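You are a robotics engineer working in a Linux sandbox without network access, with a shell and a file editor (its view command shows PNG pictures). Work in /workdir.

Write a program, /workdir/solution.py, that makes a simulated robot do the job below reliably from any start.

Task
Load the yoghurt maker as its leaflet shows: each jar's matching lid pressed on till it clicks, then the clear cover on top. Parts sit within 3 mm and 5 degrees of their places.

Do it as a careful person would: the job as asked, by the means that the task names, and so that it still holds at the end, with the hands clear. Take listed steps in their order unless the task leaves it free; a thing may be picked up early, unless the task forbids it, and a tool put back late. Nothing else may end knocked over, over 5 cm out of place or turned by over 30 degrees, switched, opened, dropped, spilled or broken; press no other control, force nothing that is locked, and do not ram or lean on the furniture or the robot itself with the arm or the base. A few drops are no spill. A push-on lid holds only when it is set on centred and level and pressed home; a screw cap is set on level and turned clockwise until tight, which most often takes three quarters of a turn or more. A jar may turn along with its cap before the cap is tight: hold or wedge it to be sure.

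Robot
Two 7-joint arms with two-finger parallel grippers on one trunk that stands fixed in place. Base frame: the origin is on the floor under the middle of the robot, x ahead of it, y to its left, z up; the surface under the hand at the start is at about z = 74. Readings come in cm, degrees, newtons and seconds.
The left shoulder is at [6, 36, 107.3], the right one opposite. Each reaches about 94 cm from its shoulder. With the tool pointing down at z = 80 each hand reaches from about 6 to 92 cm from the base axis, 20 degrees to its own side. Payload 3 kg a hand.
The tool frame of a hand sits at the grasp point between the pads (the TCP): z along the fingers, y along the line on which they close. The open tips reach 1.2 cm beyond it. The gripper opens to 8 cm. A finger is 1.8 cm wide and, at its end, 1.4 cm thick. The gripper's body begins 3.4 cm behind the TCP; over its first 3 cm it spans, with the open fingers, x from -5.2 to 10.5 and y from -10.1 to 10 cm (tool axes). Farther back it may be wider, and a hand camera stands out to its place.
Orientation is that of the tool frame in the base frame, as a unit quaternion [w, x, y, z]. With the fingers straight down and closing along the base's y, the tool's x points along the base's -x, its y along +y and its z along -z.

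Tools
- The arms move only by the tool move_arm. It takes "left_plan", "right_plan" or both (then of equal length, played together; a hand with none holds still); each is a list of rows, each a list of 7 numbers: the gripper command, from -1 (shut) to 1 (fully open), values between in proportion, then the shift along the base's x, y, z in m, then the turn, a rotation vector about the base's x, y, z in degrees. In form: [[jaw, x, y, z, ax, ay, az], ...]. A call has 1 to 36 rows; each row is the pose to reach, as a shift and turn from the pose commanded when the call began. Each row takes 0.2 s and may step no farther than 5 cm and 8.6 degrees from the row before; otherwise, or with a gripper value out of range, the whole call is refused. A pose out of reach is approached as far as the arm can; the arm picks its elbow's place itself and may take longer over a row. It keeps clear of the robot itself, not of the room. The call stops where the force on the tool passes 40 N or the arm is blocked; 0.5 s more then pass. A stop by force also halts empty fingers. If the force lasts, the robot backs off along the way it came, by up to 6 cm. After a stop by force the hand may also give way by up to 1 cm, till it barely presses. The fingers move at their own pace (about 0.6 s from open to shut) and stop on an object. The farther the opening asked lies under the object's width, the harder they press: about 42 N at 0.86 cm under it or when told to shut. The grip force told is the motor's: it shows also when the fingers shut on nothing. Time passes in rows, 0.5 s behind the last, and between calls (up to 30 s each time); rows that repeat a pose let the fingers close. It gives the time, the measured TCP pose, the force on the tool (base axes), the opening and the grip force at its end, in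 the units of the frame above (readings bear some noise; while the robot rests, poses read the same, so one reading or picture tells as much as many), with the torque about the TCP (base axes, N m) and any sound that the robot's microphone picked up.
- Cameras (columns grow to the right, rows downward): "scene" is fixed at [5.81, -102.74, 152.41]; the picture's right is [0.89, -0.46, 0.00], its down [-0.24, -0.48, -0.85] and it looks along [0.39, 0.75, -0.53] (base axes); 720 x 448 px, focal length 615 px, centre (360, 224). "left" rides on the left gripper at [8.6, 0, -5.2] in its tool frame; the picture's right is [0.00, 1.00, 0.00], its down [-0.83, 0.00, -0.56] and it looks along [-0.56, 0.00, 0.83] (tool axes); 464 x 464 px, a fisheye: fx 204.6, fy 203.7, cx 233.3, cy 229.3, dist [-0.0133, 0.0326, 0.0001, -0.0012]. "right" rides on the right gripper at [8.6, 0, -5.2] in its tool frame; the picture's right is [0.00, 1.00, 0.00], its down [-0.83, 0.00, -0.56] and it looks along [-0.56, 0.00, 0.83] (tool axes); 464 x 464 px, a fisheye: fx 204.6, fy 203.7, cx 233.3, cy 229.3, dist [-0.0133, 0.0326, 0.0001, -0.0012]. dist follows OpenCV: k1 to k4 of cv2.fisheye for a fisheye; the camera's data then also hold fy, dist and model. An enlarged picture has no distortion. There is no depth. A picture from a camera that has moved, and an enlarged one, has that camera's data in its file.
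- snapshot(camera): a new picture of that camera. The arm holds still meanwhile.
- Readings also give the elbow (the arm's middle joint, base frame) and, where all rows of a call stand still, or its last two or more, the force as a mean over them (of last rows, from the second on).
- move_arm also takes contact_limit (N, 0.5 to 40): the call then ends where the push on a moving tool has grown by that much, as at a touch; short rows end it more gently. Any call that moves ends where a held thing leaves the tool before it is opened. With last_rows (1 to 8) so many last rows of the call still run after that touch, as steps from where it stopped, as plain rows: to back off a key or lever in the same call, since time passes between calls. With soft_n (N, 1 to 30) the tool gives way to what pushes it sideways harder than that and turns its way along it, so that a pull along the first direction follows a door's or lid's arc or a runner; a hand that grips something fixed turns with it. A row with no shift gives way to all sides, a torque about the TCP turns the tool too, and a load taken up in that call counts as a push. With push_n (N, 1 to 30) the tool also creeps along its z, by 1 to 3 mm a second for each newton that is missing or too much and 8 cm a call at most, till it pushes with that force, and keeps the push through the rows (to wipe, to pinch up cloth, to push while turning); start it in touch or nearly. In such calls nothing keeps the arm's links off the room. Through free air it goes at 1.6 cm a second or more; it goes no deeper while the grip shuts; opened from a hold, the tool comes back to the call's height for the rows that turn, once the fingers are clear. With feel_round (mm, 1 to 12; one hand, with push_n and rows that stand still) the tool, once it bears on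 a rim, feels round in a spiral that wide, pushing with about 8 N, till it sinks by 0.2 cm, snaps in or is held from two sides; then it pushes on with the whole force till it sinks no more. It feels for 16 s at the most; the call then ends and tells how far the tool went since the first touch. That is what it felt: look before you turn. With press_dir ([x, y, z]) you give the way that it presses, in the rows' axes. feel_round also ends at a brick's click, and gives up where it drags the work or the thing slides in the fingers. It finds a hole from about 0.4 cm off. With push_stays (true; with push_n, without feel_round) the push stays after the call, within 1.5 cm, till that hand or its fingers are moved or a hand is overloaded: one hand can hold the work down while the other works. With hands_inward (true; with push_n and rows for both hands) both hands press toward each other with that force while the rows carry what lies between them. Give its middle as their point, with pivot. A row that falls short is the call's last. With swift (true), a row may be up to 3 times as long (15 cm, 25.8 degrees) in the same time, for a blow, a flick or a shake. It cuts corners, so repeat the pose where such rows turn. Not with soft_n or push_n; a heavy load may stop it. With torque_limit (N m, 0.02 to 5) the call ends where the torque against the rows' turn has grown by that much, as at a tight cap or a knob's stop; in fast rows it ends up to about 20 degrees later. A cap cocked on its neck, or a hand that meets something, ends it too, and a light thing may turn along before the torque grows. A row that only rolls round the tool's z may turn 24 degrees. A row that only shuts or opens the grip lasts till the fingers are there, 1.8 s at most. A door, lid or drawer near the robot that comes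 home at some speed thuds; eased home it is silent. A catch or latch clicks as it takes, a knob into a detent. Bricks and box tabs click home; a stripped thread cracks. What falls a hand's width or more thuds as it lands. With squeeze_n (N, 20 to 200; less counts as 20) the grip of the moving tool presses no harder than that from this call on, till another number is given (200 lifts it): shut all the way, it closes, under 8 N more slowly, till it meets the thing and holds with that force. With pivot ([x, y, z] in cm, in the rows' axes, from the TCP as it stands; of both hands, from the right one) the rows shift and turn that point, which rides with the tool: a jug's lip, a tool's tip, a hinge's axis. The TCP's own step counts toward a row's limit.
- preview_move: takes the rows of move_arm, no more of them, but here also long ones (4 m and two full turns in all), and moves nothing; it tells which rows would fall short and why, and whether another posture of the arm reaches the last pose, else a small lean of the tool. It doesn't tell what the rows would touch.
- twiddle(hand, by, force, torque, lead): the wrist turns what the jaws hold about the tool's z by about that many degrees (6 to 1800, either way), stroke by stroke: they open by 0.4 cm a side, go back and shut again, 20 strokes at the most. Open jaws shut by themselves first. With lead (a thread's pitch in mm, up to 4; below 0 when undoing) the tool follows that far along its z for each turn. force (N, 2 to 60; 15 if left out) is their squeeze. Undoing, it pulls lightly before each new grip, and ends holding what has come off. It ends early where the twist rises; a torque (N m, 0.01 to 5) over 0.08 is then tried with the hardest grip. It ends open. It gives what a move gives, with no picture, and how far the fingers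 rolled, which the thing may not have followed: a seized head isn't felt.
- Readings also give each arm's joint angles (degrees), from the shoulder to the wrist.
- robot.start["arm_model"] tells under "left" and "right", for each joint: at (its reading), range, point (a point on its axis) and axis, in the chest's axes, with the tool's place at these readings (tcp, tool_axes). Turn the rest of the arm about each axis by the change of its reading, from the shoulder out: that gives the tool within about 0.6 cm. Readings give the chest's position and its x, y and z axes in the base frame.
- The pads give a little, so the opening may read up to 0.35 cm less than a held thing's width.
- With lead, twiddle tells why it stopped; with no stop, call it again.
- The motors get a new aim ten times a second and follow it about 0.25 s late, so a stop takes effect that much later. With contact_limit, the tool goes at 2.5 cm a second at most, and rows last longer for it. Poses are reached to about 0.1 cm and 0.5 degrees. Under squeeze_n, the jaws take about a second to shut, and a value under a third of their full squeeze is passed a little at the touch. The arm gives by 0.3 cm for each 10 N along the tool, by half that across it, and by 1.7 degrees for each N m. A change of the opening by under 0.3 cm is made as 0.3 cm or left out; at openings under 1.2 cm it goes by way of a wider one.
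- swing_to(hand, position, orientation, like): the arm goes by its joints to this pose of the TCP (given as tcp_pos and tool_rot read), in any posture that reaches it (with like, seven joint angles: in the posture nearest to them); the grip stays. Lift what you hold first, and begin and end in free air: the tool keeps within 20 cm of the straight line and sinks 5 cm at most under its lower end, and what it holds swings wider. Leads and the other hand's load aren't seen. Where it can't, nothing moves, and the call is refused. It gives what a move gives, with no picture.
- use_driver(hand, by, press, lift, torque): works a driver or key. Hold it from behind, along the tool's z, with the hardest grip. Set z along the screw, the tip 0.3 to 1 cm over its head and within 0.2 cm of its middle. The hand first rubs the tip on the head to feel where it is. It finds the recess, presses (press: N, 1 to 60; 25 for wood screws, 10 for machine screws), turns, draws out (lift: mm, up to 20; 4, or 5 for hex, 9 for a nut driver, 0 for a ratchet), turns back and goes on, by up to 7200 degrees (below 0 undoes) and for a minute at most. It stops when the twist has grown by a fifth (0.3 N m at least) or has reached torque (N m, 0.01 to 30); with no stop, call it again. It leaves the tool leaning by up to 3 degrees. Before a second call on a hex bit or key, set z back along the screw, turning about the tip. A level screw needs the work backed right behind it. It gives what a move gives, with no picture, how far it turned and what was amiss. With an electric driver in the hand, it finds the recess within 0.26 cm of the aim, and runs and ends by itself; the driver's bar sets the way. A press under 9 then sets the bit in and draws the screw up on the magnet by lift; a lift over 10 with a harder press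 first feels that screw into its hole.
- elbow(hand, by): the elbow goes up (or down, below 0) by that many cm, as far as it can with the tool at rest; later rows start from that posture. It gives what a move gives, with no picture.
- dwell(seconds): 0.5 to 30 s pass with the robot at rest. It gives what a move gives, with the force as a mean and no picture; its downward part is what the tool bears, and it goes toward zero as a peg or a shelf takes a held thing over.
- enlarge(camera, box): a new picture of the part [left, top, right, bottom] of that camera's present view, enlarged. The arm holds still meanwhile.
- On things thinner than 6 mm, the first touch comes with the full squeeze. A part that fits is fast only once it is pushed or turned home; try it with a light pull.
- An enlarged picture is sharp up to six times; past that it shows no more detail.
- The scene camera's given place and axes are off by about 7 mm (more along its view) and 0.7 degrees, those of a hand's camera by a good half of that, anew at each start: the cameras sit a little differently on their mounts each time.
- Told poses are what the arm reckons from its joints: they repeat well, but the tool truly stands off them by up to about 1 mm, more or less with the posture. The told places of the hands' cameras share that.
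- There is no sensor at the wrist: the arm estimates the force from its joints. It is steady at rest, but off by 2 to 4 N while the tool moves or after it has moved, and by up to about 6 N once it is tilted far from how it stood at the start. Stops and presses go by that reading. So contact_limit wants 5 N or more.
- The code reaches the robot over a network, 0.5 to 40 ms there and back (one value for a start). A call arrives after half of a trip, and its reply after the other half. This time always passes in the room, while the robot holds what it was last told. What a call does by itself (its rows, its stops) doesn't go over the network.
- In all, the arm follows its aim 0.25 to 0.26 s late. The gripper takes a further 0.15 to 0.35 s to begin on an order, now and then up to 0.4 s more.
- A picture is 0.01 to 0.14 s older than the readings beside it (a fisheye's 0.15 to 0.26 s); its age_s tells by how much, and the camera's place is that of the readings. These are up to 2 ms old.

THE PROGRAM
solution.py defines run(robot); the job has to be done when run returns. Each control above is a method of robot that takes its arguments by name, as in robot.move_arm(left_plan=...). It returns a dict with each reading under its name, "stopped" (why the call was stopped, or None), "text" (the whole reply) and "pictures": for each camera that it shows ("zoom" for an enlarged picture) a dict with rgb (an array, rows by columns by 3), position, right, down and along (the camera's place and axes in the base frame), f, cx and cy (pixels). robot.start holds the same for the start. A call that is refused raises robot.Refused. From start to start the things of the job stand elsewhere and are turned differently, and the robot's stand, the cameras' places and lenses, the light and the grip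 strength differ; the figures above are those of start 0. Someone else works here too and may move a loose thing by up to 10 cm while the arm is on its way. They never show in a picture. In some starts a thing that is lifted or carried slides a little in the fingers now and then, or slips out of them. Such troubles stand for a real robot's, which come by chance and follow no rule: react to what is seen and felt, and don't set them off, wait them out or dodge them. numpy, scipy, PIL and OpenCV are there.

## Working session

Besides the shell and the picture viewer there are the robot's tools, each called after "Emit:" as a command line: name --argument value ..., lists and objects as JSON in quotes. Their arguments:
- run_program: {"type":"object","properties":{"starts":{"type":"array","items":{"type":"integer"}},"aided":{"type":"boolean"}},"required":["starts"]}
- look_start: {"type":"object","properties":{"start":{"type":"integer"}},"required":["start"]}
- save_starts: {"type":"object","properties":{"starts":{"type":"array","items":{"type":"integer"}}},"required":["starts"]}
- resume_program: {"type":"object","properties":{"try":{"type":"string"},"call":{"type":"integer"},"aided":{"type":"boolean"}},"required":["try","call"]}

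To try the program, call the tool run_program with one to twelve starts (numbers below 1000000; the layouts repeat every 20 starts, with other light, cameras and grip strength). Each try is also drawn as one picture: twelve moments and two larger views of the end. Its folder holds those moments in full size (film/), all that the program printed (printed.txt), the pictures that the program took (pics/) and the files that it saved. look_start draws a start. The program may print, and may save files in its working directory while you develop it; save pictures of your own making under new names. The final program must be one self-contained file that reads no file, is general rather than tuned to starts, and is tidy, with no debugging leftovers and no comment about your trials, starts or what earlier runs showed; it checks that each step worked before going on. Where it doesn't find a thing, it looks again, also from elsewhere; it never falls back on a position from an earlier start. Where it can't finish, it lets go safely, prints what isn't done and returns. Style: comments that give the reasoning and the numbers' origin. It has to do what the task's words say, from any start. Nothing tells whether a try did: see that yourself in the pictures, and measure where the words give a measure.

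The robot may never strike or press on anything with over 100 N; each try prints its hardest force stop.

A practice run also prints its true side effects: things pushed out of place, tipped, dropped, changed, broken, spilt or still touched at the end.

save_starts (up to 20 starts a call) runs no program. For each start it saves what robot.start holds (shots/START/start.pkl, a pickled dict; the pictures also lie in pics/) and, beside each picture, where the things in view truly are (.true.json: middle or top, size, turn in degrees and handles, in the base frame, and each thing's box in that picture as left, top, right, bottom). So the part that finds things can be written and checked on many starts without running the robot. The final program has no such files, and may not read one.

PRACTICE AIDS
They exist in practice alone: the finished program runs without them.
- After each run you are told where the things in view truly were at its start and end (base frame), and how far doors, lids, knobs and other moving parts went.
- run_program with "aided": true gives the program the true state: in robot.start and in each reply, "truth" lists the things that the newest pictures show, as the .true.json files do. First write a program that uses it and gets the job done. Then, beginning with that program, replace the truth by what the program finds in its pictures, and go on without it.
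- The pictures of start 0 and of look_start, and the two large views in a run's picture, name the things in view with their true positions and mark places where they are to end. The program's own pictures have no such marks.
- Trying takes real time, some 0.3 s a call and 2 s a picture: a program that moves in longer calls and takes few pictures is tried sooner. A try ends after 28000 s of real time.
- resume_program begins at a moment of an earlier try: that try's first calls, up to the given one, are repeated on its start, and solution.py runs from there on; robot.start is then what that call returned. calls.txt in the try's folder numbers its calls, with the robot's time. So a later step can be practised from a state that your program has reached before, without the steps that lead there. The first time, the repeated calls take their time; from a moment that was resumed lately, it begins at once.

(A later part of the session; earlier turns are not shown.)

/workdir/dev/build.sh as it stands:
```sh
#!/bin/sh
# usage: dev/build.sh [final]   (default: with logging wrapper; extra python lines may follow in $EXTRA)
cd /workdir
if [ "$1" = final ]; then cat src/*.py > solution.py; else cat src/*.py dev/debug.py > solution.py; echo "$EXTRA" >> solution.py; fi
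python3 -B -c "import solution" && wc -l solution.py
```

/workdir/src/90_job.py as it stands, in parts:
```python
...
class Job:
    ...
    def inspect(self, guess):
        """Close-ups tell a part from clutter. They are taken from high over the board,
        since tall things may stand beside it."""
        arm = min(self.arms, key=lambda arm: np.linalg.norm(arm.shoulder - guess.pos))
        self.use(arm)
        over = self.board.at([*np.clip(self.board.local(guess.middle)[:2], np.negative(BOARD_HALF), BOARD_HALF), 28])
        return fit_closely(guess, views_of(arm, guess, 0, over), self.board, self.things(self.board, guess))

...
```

Emit:
run_program --starts '[219,400,401,402,404,405,406,408,409,410,411,413]'

```text
start 219: the program ran to its end; ended at 628 s after 449 calls; force stops 0; side effects: none; picture: runs/023_start219/film.png
truly, at the start (base frame, cm): yoghurt maker middle [60.8, 8.7, 77.5], turned -103.0 degrees; white yoghurt jar middle [62.0, 41.3, 78.3], turned 29.0 degrees; white yoghurt jar middle [49.9, 23.7, 78.3], turned -72.0 degrees; pink yoghurt jar middle [75.8, 41.2, 78.3], turned -137.0 degrees; pink yoghurt jar middle [60.0, 28.6, 78.3], turned -117.0 degrees; green yoghurt jar middle [72.5, 34.2, 78.3], turned -103.0 degrees; green yoghurt jar middle [42.0, 29.7, 78.3], turned 89.0 degrees; clear cover middle [54.8, -16.8, 79.1], turned -103.0 degrees; white jar lid middle [41.4, -1.6, 75.8], turned -103.0 degrees; white jar lid middle [45.9, 37.2, 75.8], turned 0.0 degrees; pink jar lid middle [37.2, -9.6, 75.8], turned -55.0 degrees; pink jar lid middle [45.3, 14.9, 75.8], turned -103.0 degrees; green jar lid middle [35.3, -26.0, 75.5], turned 128.0 degrees; green jar lid middle [43.4, 6.6, 75.8],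 turned -103.0 degrees; red napkin middle [72.2, -26.4, 76.5], its own corners [[79.0, -18.6, 74.2], [70.7, -23.0, 74.1], [68.2, -37.1, 74.1], [78.4, -23.8, 74.1]], 17% lying open; yoghurt maker leaflet middle [90.5, 4.5, 87.3], turned -103.0 degrees
truly, at the end (base frame, cm): yoghurt maker middle [60.8, 8.7, 77.5], turned -103.0 degrees; white yoghurt jar middle [58.9, 16.9, 80.5], turned -1.0 degrees; white yoghurt jar middle [66.3, 15.1, 80.5], turned -72.0 degrees; pink yoghurt jar middle [57.1, 9.6, 80.5], turned 173.0 degrees; pink yoghurt jar middle [64.5, 7.9, 80.5], turned -137.0 degrees; green yoghurt jar middle [62.8, 0.6, 80.5], turned 166.0 degrees; green yoghurt jar middle [55.5, 2.3, 80.5], turned 140.0 degrees; clear cover middle [60.9, 8.8, 83.1], turned -103.0 degrees; white jar lid middle [66.3, 15.1, 83.2], turned -113.0 degrees; white jar lid middle [58.9, 16.9, 83.2], turned -49.0 degrees; pink jar lid middle [57.1, 9.6, 83.2], turned -55.0 degrees; pink jar lid middle [64.5, 7.9, 83.2], turned -123.0 degrees; green jar lid middle [55.5, 2.3, 83.2], turned 105.0 degrees; green jar lid middle [62.8, 0.6, 83.2], turned -112.0 degrees; crank knob middle [55.7, -40.4, 75.7], turned -104.0 degrees; mill drawer middle [53.7, -49.7, 75.7], turned -104.0 degrees
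c449 Done: six jars, six clicked lids and the cover.

start 400: the program ran to its end; ended at 637 s after 448 calls; force stops 0; side effects: none; picture: runs/023_start400/film.png
truly, at the start (base frame, cm): yoghurt maker middle [68.9, -8.8, 77.5], turned -102.0 degrees; white yoghurt jar middle [65.1, 29.9, 78.3], turned -30.0 degrees; white yoghurt jar middle [81.2, 9.2, 78.3], turned -75.0 degrees; pink yoghurt jar middle [66.0, 19.4, 78.3], turned -102.0 degrees; pink yoghurt jar middle [65.3, 10.5, 78.3], turned -16.0 degrees; green yoghurt jar middle [80.1, 16.9, 78.3], turned -102.0 degrees; green yoghurt jar middle [52.1, 21.5, 78.3], turned -103.0 degrees; clear cover middle [63.4, -34.4, 79.1], turned -102.0 degrees; white jar lid middle [52.7, -13.4, 75.8], turned -19.0 degrees; white jar lid middle [52.3, 10.0, 75.8], turned -102.0 degrees; pink jar lid middle [45.1, -26.7, 75.8], turned 137.0 degrees; pink jar lid middle [53.3, -2.9, 75.8], turned -102.0 degrees; green jar lid middle [40.3, -37.9, 75.8], turned 29.0 degrees; green jar lid middle [46.9, 1.2, 75.8], turned -6.0 degrees; long wooden board middle [62.0, -7.4, 74.6], turned -102.0 degrees; red napkin middle [81.5, -43.8, 76.5], its own corners [[88.1, -35.7, 74.2], [79.9, -40.4, 74.1], [77.8, -54.5, 74.1], [87.6, -41.0, 74.1]], 17% lying open
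truly, at the end (base frame, cm): yoghurt maker middle [68.9, -8.8, 77.5], turned -102.0 degrees; white yoghurt jar middle [66.9, -0.6, 80.5], turned -69.0 degrees; white yoghurt jar middle [74.2, -2.3, 80.5], turned -85.0 degrees; pink yoghurt jar middle [65.3, -8.0, 80.5], turned -93.0 degrees; pink yoghurt jar middle [72.5, -9.7, 80.5], turned -36.0 degrees; green yoghurt jar middle [63.6, -15.3, 80.5], turned -142.0 degrees; green yoghurt jar middle [70.9, -17.0, 80.5], turned -123.0 degrees; clear cover middle [68.9, -8.7, 83.1], turned -102.0 degrees; white jar lid middle [66.9, -0.6, 83.2], turned 11.0 degrees; white jar lid middle [74.2, -2.3, 83.2], turned -113.0 degrees; pink jar lid middle [72.5, -9.7, 83.2], turned 157.0 degrees; pink jar lid middle [65.3, -8.0, 83.2], turned -123.0 degrees; green jar lid middle [63.6, -15.3, 83.2], turned 50.0 degrees; green jar lid middle [70.9, -17.0, 83.2], turned -2.0 degrees
c448 Done: six jars, six clicked lids and the cover.

start 401: the program ran to its end; ended at 857 s after 589 calls; force stops 0; side effects: none; picture: runs/023_start401/film.png
truly, at the start (base frame, cm): yoghurt maker middle [71.8, 6.9, 77.5], turned -81.0 degrees; white yoghurt jar middle [77.1, 43.0, 78.3], turned -156.0 degrees; white yoghurt jar middle [78.5, 26.9, 78.3], turned -81.0 degrees; pink yoghurt jar middle [52.2, 38.3, 78.3], turned 61.0 degrees; pink yoghurt jar middle [68.8, 25.3, 78.3], turned -84.0 degrees; green yoghurt jar middle [74.7, 34.3, 78.3], turned -174.0 degrees; green yoghurt jar middle [51.7, 27.0, 78.3], turned 16.0 degrees; clear cover middle [76.0, -19.0, 79.1], turned -81.0 degrees; white jar lid middle [57.9, -10.1, 75.8], turned -81.0 degrees; white jar lid middle [48.1, 18.4, 75.8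], turned -94.0 degrees; pink jar lid middle [59.2, -18.5, 75.8], turned -81.0 degrees; pink jar lid middle [48.4, 6.2, 75.8], turned -107.0 degrees; green jar lid middle [57.9, -32.5, 75.8], turned -15.0 degrees; green jar lid middle [60.0, -0.8, 75.8], turned -167.0 degrees; long wooden board middle [64.9, 5.7, 74.6], turned -81.0 degrees; red napkin middle [95.9, -22.6, 76.5], its own corners [[99.3, -12.8, 74.2], [93.3, -20.0, 74.1], [96.2, -34.0, 74.1], [100.7, -17.9, 74.1]], 17% lying open
truly, at the end (base frame, cm): yoghurt maker middle [71.9, 6.9, 77.5], turned -81.0 degrees; white yoghurt jar middle [67.0, 13.7, 80.5], turned 166.0 degrees; white yoghurt jar middle [74.4, 14.8, 80.5], turned -100.0 degrees; pink yoghurt jar middle [75.5, 7.5, 80.5], turned 29.0 degrees; pink yoghurt jar middle [68.1, 6.3, 80.5], turned -76.0 degrees; green yoghurt jar middle [69.4, -1.1, 80.5], turned 126.0 degrees; green yoghurt jar middle [76.7, 0.2, 80.5], turned 56.0 degrees; clear cover middle [71.9, 6.8, 83.1], turned -81.0 degrees; white jar lid middle [74.4, 14.8, 83.2], turned -101.0 degrees; white jar lid middle [67.0, 13.7, 83.2], turned -104.0 degrees; pink jar lid middle [68.1, 6.3, 83.2], turned -61.0 degrees; pink jar lid middle [75.5, 7.5, 83.2], turned -91.0 degrees; green jar lid middle [69.4, -1.1, 83.2], turned 25.0 degrees; green jar lid middle [76.7, 0.2, 83.2], turned -137.0 degrees
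c73 Looking again: the green jar isn't where it was
c144 Looking again: stopped in row 4 (left hand): the held thing left the tool; the commanded pose is now the measured one
c589 Done: six jars, six clicked lids and the cover.

start 402: the program ran to its end; ended at 664 s after 460 calls; force stops 0; side effects: none; picture: runs/023_start402/film.png
truly, at the start (base frame, cm): yoghurt maker middle [68.0, 5.9, 77.5], turned -78.0 degrees; white yoghurt jar middle [70.6, 41.7, 78.3], turned 178.0 degrees; white yoghurt jar middle [74.9, 29.5, 77.8], turned -67.0 degrees; pink yoghurt jar middle [45.8, 38.6, 78.3], turned 40.0 degrees; pink yoghurt jar middle [57.1, 20.7, 78.3], turned -161.0 degrees; green yoghurt jar middle [62.3, 31.9, 78.3], turned -138.0 degrees; green yoghurt jar middle [47.4, 21.8, 78.3], turned -78.0 degrees; clear cover middle [73.4, -19.8, 79.1], turned -78.0 degrees; white jar lid middle [57.0, -11.6, 75.8], turned 132.0 degrees; white jar lid middle [47.9, -12.6, 75.8], turned 78.0 degrees; pink jar lid middle [60.6, -18.9, 75.8], turned -169.0 degrees; pink jar lid middle [54.1, 5.5, 75.8], turned -171.0 degrees; green jar lid middle [52.6, -32.1, 75.8], turned -105.0 degrees; green jar lid middle [53.1, -3.5, 75.8], turned -78.0 degrees; long wooden board middle [61.1, 4.4, 74.6], turned -78.0 degrees
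truly, at the end (base frame, cm): yoghurt maker middle [68.0, 5.9, 77.5], turned -78.0 degrees; white yoghurt jar middle [62.8, 12.5, 80.5], turned 146.0 degrees; white yoghurt jar middle [70.2, 13.9, 80.5], turned -128.0 degrees; pink yoghurt jar middle [64.4, 5.1, 80.5], turned 20.0 degrees; pink yoghurt jar middle [71.6, 6.6, 80.5], turned -121.0 degrees; green yoghurt jar middle [66.0, -2.2, 80.5], turned -135.0 degrees; green yoghurt jar middle [73.2, -0.7, 80.5], turned -88.0 degrees; clear cover middle [67.9, 5.9, 83.1], turned -78.0 degrees; white jar lid middle [62.8, 12.5, 83.2], turned -177.0 degrees; white jar lid middle [70.2, 13.9, 83.2], turned 97.0 degrees; pink jar lid middle [64.4, 5.1, 83.2], turned -129.0 degrees; pink jar lid middle [71.6, 6.6, 83.2], turned 149.0 degrees; green jar lid middle [66.0, -2.2, 83.2], turned -55.0 degrees; green jar lid middle [73.2, -0.7, 83.2], turned -58.0 degrees
c460 Done: six jars, six clicked lids and the cover.

start 404: the program ran to its end; ended at 698 s after 500 calls; force stops 0; side effects: none; picture: runs/023_start404/film.png
truly, at the start (base frame, cm): yoghurt maker middle [73.8, 12.3, 77.5], turned -82.0 degrees; white yoghurt jar middle [65.1, 48.7, 78.3], turned -166.0 degrees; white yoghurt jar middle [76.1, 29.6, 78.3], turned 103.0 degrees; pink yoghurt jar middle [63.0, 39.1, 78.3], turned 175.0 degrees; pink yoghurt jar middle [68.0, 30.4, 78.3], turned -82.0 degrees; green yoghurt jar middle [77.1, 40.4, 78.3], turned -58.0 degrees; green yoghurt jar middle [59.3, 29.2, 78.3], turned -82.0 degrees; clear cover middle [77.4, -13.6, 79.1], turned -82.0 degrees; white jar lid middle [59.4, -4.3, 75.8], turned -82.0 degrees; white jar lid middle [49.8, 24.8, 75.8], turned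 170.0 degrees; pink jar lid middle [54.6, -16.0, 75.8], turned -168.0 degrees; pink jar lid middle [54.4, 12.5, 75.8], turned -163.0 degrees; green jar lid middle [60.1, -26.6, 75.8], turned 46.0 degrees; green jar lid middle [58.3, 4.1, 75.8], turned -82.0 degrees; long wooden board middle [66.8, 11.4, 74.6], turned -82.0 degrees
truly, at the end (base frame, cm): yoghurt maker middle [73.8, 12.3, 77.5], turned -82.0 degrees; white yoghurt jar middle [69.0, 19.2, 80.5], turned 154.0 degrees; white yoghurt jar middle [76.5, 20.3, 80.5], turned -8.0 degrees; pink yoghurt jar middle [70.0, 11.8, 80.5], turned 146.0 degrees; pink yoghurt jar middle [77.4, 12.9, 80.5], turned -103.0 degrees; green yoghurt jar middle [71.0, 4.5, 80.5], turned -68.0 degrees; green yoghurt jar middle [78.5, 5.4, 80.5], turned -122.0 degrees; clear cover middle [73.8, 12.4, 83.1], turned -82.0 degrees; white jar lid middle [69.0, 19.2, 83.2], turned -102.0 degrees; white jar lid middle [76.5, 20.3, 83.2], turned 150.0 degrees; pink jar lid middle [70.0, 11.8, 83.2], turned -153.0 degrees; pink jar lid middle [77.4, 12.9, 83.2], turned -162.0 degrees; green jar lid middle [71.0, 4.5, 83.2], turned 86.0 degrees; green jar lid middle [78.5, 5.4, 83.2], turned -83.0 degrees
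c130 Looking again: stopped in row 4 (left hand): the held thing left the tool; the commanded pose is now the measured one
c500 Done: six jars, six clicked lids and the cover.

start 405: the program ran to its end; ended at 613 s after 441 calls; force stops 0; side effects: none; picture: runs/023_start405/film.png
truly, at the start (base frame, cm): yoghurt maker middle [60.4, -5.0, 77.5], turned -96.0 degrees; white yoghurt jar middle [59.2, 26.2, 78.3], turned 6.0 degrees; white yoghurt jar middle [37.9, 0.4, 78.3], turned 94.0 degrees; pink yoghurt jar middle [51.6, 23.7, 78.3], turned -96.0 degrees; pink yoghurt jar middle [59.3, 14.0, 78.3], turned -96.0 degrees; green yoghurt jar middle [69.0, 21.8, 78.3], turned -96.0 degrees; green yoghurt jar middle [41.5, 23.0, 78.3], turned 84.0 degrees; clear cover middle [57.5, -31.0, 79.1], turned -96.0 degrees; white jar lid middle [36.6, -14.5, 75.8], turned -88.0 degrees; white jar lid middle [45.3, 15.5, 75.8], turned -94.0 degrees; pink jar lid middle [42.9, -24.6, 75.8], turned 27.0 degrees; pink jar lid middle [46.5, 0.7, 75.8], turned 44.0 degrees; green jar lid middle [42.0, -37.6, 75.8], turned -82.0 degrees; green jar lid middle [45.6, -9.7, 75.8], turned -50.0 degrees; long wooden board middle [53.5, -4.2, 74.6], turned -96.0 degrees; red napkin middle [76.5, -38.4, 76.5], its own corners [[82.2, -29.8, 74.2], [74.6, -35.3, 74.1], [73.9, -49.5, 74.1], [82.3, -35.1, 74.1]], 17% lying open
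truly, at the end (base frame, cm): yoghurt maker middle [60.5, -4.9, 77.5], turned -96.0 degrees; white yoghurt jar middle [65.1, 2.0, 80.5], turned -44.0 degrees; white yoghurt jar middle [57.7, 3.0, 80.5], turned 104.0 degrees; pink yoghurt jar middle [56.8, -4.5, 80.5], turned -95.0 degrees; pink yoghurt jar middle [64.2, -5.4, 80.5], turned -147.0 degrees; green yoghurt jar middle [63.4, -12.8, 80.5], turned -146.0 degrees; green yoghurt jar middle [56.0, -12.0, 80.5], turned 43.0 degrees; clear cover middle [60.5, -4.9, 83.1], turned -96.0 degrees; white jar lid middle [57.7, 3.0, 83.2], turned -88.0 degrees; white jar lid middle [65.1, 2.0, 83.2], turned -103.0 degrees; pink jar lid middle [56.8, -4.5, 83.2], turned 41.0 degrees; pink jar lid middle [64.2, -5.4, 83.2], turned 24.0 degrees; green jar lid middle [56.0, -12.0, 83.2], turned -43.0 degrees; green jar lid middle [63.4, -12.8, 83.2], turned -30.0 degrees; crank knob middle [62.0, -54.4, 75.7], turned -96.0 degrees
c441 Done: six jars, six clicked lids and the cover.

start 406: the program ran to its end; ended at 707 s after 501 calls; force stops 0; side effects: none; picture: runs/023_start406/film.png
truly, at the start (base frame, cm): yoghurt maker middle [76.4, 11.0, 77.5], turned -76.0 degrees; white yoghurt jar middle [64.1, 43.7, 78.3], turned -27.0 degrees; white yoghurt jar middle [60.1, 11.3, 78.3], turned -69.0 degrees; pink yoghurt jar middle [58.3, 34.8, 78.3], turned -76.0 degrees; pink yoghurt jar middle [66.7, 33.3, 78.3], turned 97.0 degrees; green yoghurt jar middle [75.4, 39.0, 78.3], turned -76.0 degrees; green yoghurt jar middle [60.4, 26.3, 78.3], turned -76.0 degrees; clear cover middle [82.7, -14.5, 79.1], turned -76.0 degrees; white jar lid middle [57.0, -9.3, 75.8], turned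 22.0 degrees; white jar lid middle [52.9, 21.6, 75.8], turned -157.0 degrees; pink jar lid middle [69.0, -10.0, 75.8], turned -165.0 degrees; pink jar lid middle [50.3, 29.7, 75.8], turned -113.0 degrees; green jar lid middle [67.2, -27.6, 75.8], turned -166.0 degrees; green jar lid middle [57.7, 3.4, 75.8], turned -162.0 degrees; long wooden board middle [69.6, 9.3, 74.6], turned -76.0 degrees
truly, at the end (base frame, cm): yoghurt maker middle [76.5, 11.0, 77.5], turned -76.0 degrees; white yoghurt jar middle [71.1, 17.3, 80.5], turned -18.0 degrees; white yoghurt jar middle [78.3, 19.1, 80.5], turned -89.0 degrees; pink yoghurt jar middle [72.8, 10.1, 80.5], turned -86.0 degrees; pink yoghurt jar middle [80.1, 11.8, 80.5], turned 46.0 degrees; green yoghurt jar middle [74.5, 2.8, 80.5], turned -97.0 degrees; green yoghurt jar middle [81.9, 4.6, 80.5], turned -147.0 degrees; clear cover middle [76.4, 11.0, 83.1], turned -76.0 degrees; white jar lid middle [78.3, 19.1, 83.2], turned 42.0 degrees; white jar lid middle [71.1, 17.3, 83.2], turned -157.0 degrees; pink jar lid middle [72.8, 10.1, 83.2], turned 154.0 degrees; pink jar lid middle [80.1, 11.8, 83.2], turned -133.0 degrees; green jar lid middle [74.5, 2.8, 83.2], turned -126.0 degrees; green jar lid middle [81.9, 4.6, 83.2], turned 177.0 degrees
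c123 Looking again: the white jar isn't where it was
c501 Done: six jars, six clicked lids and the cover.

start 408: the program ran to its end; ended at 720 s after 508 calls; force stops 0; side effects: none; picture: runs/023_start408/film.png
truly, at the start (base frame, cm): yoghurt maker middle [76.0, 18.2, 77.5], turned -77.0 degrees; white yoghurt jar middle [55.0, 48.6, 78.3], turned 92.0 degrees; white yoghurt jar middle [74.2, 36.1, 78.3], turned -80.0 degrees; pink yoghurt jar middle [63.7, 51.3, 78.3], turned 79.0 degrees; pink yoghurt jar middle [67.4, 35.7, 78.3], turned -84.0 degrees; green yoghurt jar middle [76.0, 45.8, 78.3], turned -16.0 degrees; green yoghurt jar middle [58.2, 40.0, 78.3], turned -129.0 degrees; clear cover middle [76.4, -9.1, 79.1], turned -80.0 degrees; white jar lid middle [61.9, 8.8, 75.8], turned 11.0 degrees; white jar lid middle [50.0, 24.8, 75.8], turned -127.0 degrees; pink jar lid middle [64.5, -11.2, 75.8], turned 3.0 degrees; pink jar lid middle [60.0, 20.7, 75.8], turned 107.0 degrees; green jar lid middle [55.0, -22.2, 75.8], turned -68.0 degrees; green jar lid middle [50.2, 13.9, 75.8], turned -68.0 degrees; crank knob middle [87.2, -30.3, 75.7], turned -80.0 degrees; red napkin middle [96.7, -10.9, 76.5], its own corners [[99.7, -1.0, 74.2], [93.9, -8.4, 74.1], [97.3, -22.3, 74.1], [101.3, -6.0, 74.1]], 17% lying open
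truly, at the end (base frame, cm): yoghurt maker middle [76.0, 18.2, 77.5], turned -77.0 degrees; white yoghurt jar middle [70.6, 24.5, 80.5], turned 72.0 degrees; white yoghurt jar middle [78.0, 26.4, 80.5], turned -141.0 degrees; pink yoghurt jar middle [72.4, 17.4, 80.5], turned 49.0 degrees; pink yoghurt jar middle [79.6, 19.1, 80.5], turned -91.0 degrees; green yoghurt jar middle [74.2, 10.0, 80.5], turned -26.0 degrees; green yoghurt jar middle [81.4, 11.8, 80.5], turned -110.0 degrees; clear cover middle [76.1, 18.2, 83.1], turned -77.0 degrees; white jar lid middle [70.6, 24.5, 83.2], turned 0.0 degrees; white jar lid middle [78.0, 26.4, 83.2], turned -137.0 degrees; pink jar lid middle [72.4, 17.4, 83.2], turned -27.0 degrees; pink jar lid middle [79.6, 19.1, 83.2], turned 97.0 degrees; green jar lid middle [74.2, 10.0, 83.2], turned -58.0 degrees; green jar lid middle [81.4, 11.8, 83.2], turned -56.0 degrees
c97 Looking again: the green jar isn't where it was
c508 Done: six jars, six clicked lids and the cover.

start 409: the program ran to its end; ended at 622 s after 445 calls; force stops 0; side effects: none; picture: runs/023_start409/film.png
truly, at the start (base frame, cm): yoghurt maker middle [63.6, -9.8, 77.5], turned -94.0 degrees; white yoghurt jar middle [44.3, 21.4, 78.3], turned -36.0 degrees; white yoghurt jar middle [72.9, 6.7, 78.3], turned 179.0 degrees; pink yoghurt jar middle [56.9, 22.1, 78.3], turned -93.0 degrees; pink yoghurt jar middle [61.4, 13.6, 78.3], turned -152.0 degrees; green yoghurt jar middle [71.2, 17.3, 78.3], turned -94.0 degrees; green yoghurt jar middle [50.2, 11.0, 78.3], turned -34.0 degrees; clear cover middle [61.7, -35.9, 79.1], turned -94.0 degrees; white jar lid middle [46.1, -23.0, 75.8], turned -94.0 degrees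; white jar lid middle [41.3, 8.7, 75.8], turned 149.0 degrees; pink jar lid middle [41.8, -31.6, 75.8], turned -71.0 degrees; pink jar lid middle [41.6, -1.2, 75.8], turned 142.0 degrees; green jar lid middle [40.7, -42.1, 75.8], turned -47.0 degrees; green jar lid middle [42.5, -14.4, 75.8], turned 99.0 degrees; red napkin middle [80.9, -42.6, 76.5], its own corners [[86.3, -33.7, 74.2], [78.9, -39.5, 74.1], [78.8, -53.8, 74.1], [86.6, -39.0, 74.1]], 17% lying open; long wooden board middle [56.6, -9.2, 74.6], turned -94.0 degrees
truly, at the end (base frame, cm): yoghurt maker middle [63.7, -9.7, 77.5], turned -94.0 degrees; white yoghurt jar middle [60.5, -1.9, 80.5], turned -57.0 degrees; white yoghurt jar middle [68.0, -2.5, 80.5], turned -160.0 degrees; pink yoghurt jar middle [60.0, -9.4, 80.5], turned -113.0 degrees; pink yoghurt jar middle [67.3, -10.0, 80.5], turned 177.0 degrees; green yoghurt jar middle [59.3, -16.9, 80.5], turned -125.0 degrees; green yoghurt jar middle [66.8, -17.6, 80.5], turned -44.0 degrees; clear cover middle [63.6, -9.7, 83.1], turned -94.0 degrees; white jar lid middle [68.0, -2.5, 83.2], turned -84.0 degrees; white jar lid middle [60.5, -1.9, 83.2], turned 148.0 degrees; pink jar lid middle [60.0, -9.4, 83.2], turned -51.0 degrees; pink jar lid middle [67.3, -10.0, 83.2], turned 132.0 degrees; green jar lid middle [59.3, -16.9, 83.2], turned -7.0 degrees; green jar lid middle [66.8, -17.6, 83.2], turned 100.0 degrees
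c445 Done: six jars, six clicked lids and the cover.

start 410: the program ran to its end; ended at 613 s after 433 calls; force stops 0; side effects: none; picture: runs/023_start410/film.png
truly, at the start (base frame, cm): yoghurt maker middle [68.2, -0.1, 77.5], turned -90.0 degrees; white yoghurt jar middle [75.3, 34.5, 78.3], turned -90.0 degrees; white yoghurt jar middle [57.2, 26.1, 78.3], turned 69.0 degrees; pink yoghurt jar middle [67.0, 35.6, 78.3], turned 20.0 degrees; pink yoghurt jar middle [45.8, 13.8, 78.3], turned 164.0 degrees; green yoghurt jar middle [74.0, 27.4, 78.3], turned -90.0 degrees; green yoghurt jar middle [74.6, 19.9, 78.3], turned 123.0 degrees; clear cover middle [68.0, -26.3, 79.1], turned -90.0 degrees; white jar lid middle [51.6, -14.5, 75.8], turned -90.0 degrees; white jar lid middle [49.1, 5.5, 75.8], turned 87.0 degrees; pink jar lid middle [51.5, -23.0, 75.8], turned -90.0 degrees; pink jar lid middle [47.3, 23.4, 75.8], turned -81.0 degrees; green jar lid middle [53.5, -39.1, 75.7], turned -158.0 degrees; green jar lid middle [54.0, -4.9, 75.8], turned 22.0 degrees; long wooden board middle [61.2, 0.0, 74.6], turned -90.0 degrees
truly, at the end (base frame, cm): yoghurt maker middle [68.2, -0.1, 77.5], turned -90.0 degrees; white yoghurt jar middle [64.5, 7.5, 80.5], turned -132.0 degrees; white yoghurt jar middle [72.1, 7.4, 80.5], turned 29.0 degrees; pink yoghurt jar middle [71.9, -0.1, 80.5], turned -5.0 degrees; pink yoghurt jar middle [64.4, 0.0, 80.5], turned -176.0 degrees; green yoghurt jar middle [64.4, -7.6, 80.5], turned -170.0 degrees; green yoghurt jar middle [71.9, -7.5, 80.5], turned 23.0 degrees; clear cover middle [68.2, 0.0, 83.1], turned -90.0 degrees; white jar lid middle [64.5, 7.5, 83.2], turned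 -81.0 degrees; white jar lid middle [72.1, 7.4, 83.2], turned 97.0 degrees; pink jar lid middle [64.4, 0.0, 83.2], turned -71.0 degrees; pink jar lid middle [71.9, -0.1, 83.2], turned -101.0 degrees; green jar lid middle [64.4, -7.6, 83.2], turned -26.0 degrees; green jar lid middle [71.9, -7.5, 83.2], turned 52.0 degrees
c433 Done: six jars, six clicked lids and the cover.

start 411: the program ran to its end; ended at 638 s after 443 calls; force stops 0; side effects: none; picture: runs/023_start411/film.png
truly, at the start (base frame, cm): yoghurt maker middle [73.7, -3.6, 77.5], turned -93.0 degrees; white yoghurt jar middle [68.0, 32.0, 78.3], turned 5.0 degrees; white yoghurt jar middle [62.5, 17.3, 78.3], turned -74.0 degrees; pink yoghurt jar middle [71.6, 23.3, 78.3], turned -123.0 degrees; pink yoghurt jar middle [83.3, 13.8, 78.3], turned -165.0 degrees; green yoghurt jar middle [80.7, 23.6, 78.3], turned -93.0 degrees; green yoghurt jar middle [53.7, 19.2, 78.3], turned -153.0 degrees; clear cover middle [72.4, -29.7, 79.1], turned -93.0 degrees; white jar lid middle [59.7, -20.6, 75.8], turned -146.0 degrees; white jar lid middle [57.8, 8.2, 75.8], turned -93.0 degrees; pink jar lid middle [49.4, -26.5, 75.8], turned 16.0 degrees; pink jar lid middle [57.4, -0.3, 75.8], turned -93.0 degrees; green jar lid middle [50.9, -36.7, 75.8], turned -17.0 degrees; green jar lid middle [60.8, -9.8, 75.8], turned -1.0 degrees; long wooden board middle [66.7, -3.2, 74.6], turned -93.0 degrees
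truly, at the end (base frame, cm): yoghurt maker middle [73.8, -3.5, 77.5], turned -93.0 degrees; white yoghurt jar middle [70.4, 4.2, 80.5], turned -23.0 degrees; white yoghurt jar middle [77.9, 3.8, 80.5], turned -155.0 degrees; pink yoghurt jar middle [77.5, -3.7, 80.5], turned -156.0 degrees; pink yoghurt jar middle [70.1, -3.3, 80.5], turned 144.0 degrees; green yoghurt jar middle [69.7, -10.8, 80.5], turned -123.0 degrees; green yoghurt jar middle [77.2, -11.2, 80.5], turned -153.0 degrees; clear cover middle [73.8, -3.4, 83.1], turned -93.0 degrees; white jar lid middle [70.4, 4.2, 83.2], turned -117.0 degrees; white jar lid middle [77.9, 3.8, 83.2], turned -102.0 degrees; pink jar lid middle [70.1, -3.3, 83.2], turned 37.0 degrees; pink jar lid middle [77.5, -3.7, 83.2], turned -73.0 degrees; green jar lid middle [69.7, -10.8, 83.2], turned 13.0 degrees; green jar lid middle [77.2, -11.2, 83.2], turned 39.0 degrees
c443 Done: six jars, six clicked lids and the cover.

start 413: the program ran to its end; ended at 630 s after 444 calls; force stops 0; side effects: none; picture: runs/023_start413/film.png
truly, at the start (base frame, cm): yoghurt maker middle [58.3, 7.5, 77.5], turned -88.0 degrees; white yoghurt jar middle [37.7, 34.4, 78.3], turned -135.0 degrees; white yoghurt jar middle [65.6, 26.3, 78.3], turned -155.0 degrees; pink yoghurt jar middle [53.4, 39.2, 78.3], turned -114.0 degrees; pink yoghurt jar middle [54.6, 26.1, 78.3], turned -88.0 degrees; green yoghurt jar middle [63.2, 35.1, 78.3], turned -88.0 degrees; green yoghurt jar middle [43.5, 22.3, 78.3], turned 1.0 degrees; clear cover middle [59.0, -18.7, 79.1], turned -88.0 degrees; white jar lid middle [42.2, -7.5, 75.8], turned -88.0 degrees; white jar lid middle [34.9, 19.4, 75.8],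 turned 145.0 degrees; pink jar lid middle [38.1, -17.3, 75.8], turned 94.0 degrees; pink jar lid middle [35.0, 10.2, 75.8], turned 101.0 degrees; green jar lid middle [46.9, -24.2, 75.8], turned 101.0 degrees; green jar lid middle [42.0, 1.0, 75.8], turned -88.0 degrees; red napkin middle [78.8, -23.5, 76.5], its own corners [[83.3, -14.1, 74.2], [76.5, -20.6, 74.1], [77.8, -34.8, 74.1], [84.1, -19.3, 74.1]], 17% lying open; long wooden board middle [51.3, 7.3, 74.6], turned -88.0 degrees
truly, at the end (base frame, cm): yoghurt maker middle [58.3, 7.5, 77.5], turned -88.0 degrees; white yoghurt jar middle [54.3, 14.9, 80.5], turned 176.0 degrees; white yoghurt jar middle [61.8, 15.1, 80.5], turned -174.0 degrees; pink yoghurt jar middle [54.5, 7.4, 80.5], turned -124.0 degrees; pink yoghurt jar middle [62.0, 7.6, 80.5], turned -99.0 degrees; green yoghurt jar middle [54.8, -0.2, 80.5], turned -128.0 degrees; green yoghurt jar middle [62.3, 0.1, 80.5], turned -30.0 degrees; clear cover middle [58.3, 7.6, 83.1], turned -89.0 degrees; white jar lid middle [61.8, 15.1, 83.2], turned -79.0 degrees; white jar lid middle [54.3, 14.9, 83.2], turned 144.0 degrees; pink jar lid middle [54.5, 7.4, 83.2], turned 104.0 degrees; pink jar lid middle [62.0, 7.6, 83.2], turned 112.0 degrees; green jar lid middle [54.8, -0.2, 83.2], turned 131.0 degrees; green jar lid middle [62.3, 0.1, 83.2], turned -79.0 degrees; crank knob middle [66.6, -41.3, 75.7], turned -88.0 degrees
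c444 Done: six jars, six clicked lids and the cover.
```

```bash
cd /workdir && cp -r src dev/src_023
grep -H "cpu" runs/022*/log.txt runs/023*/log.txt | awk '{print $NF}' | tr '\n' ' '
EXTRA="$(cat dev/drops.py)
PATIENCE=8; _D['FLIP']=0.4" dev/build.sh
```

```text
44.11 42.00 41.99 43.89 43.39 44.50 43.89 40.28 43.91 40.62 42.59 43.58 41.78 45.79 40.80 41.90 45.80 44.50 43.42 44.51 1749 solution.py
```

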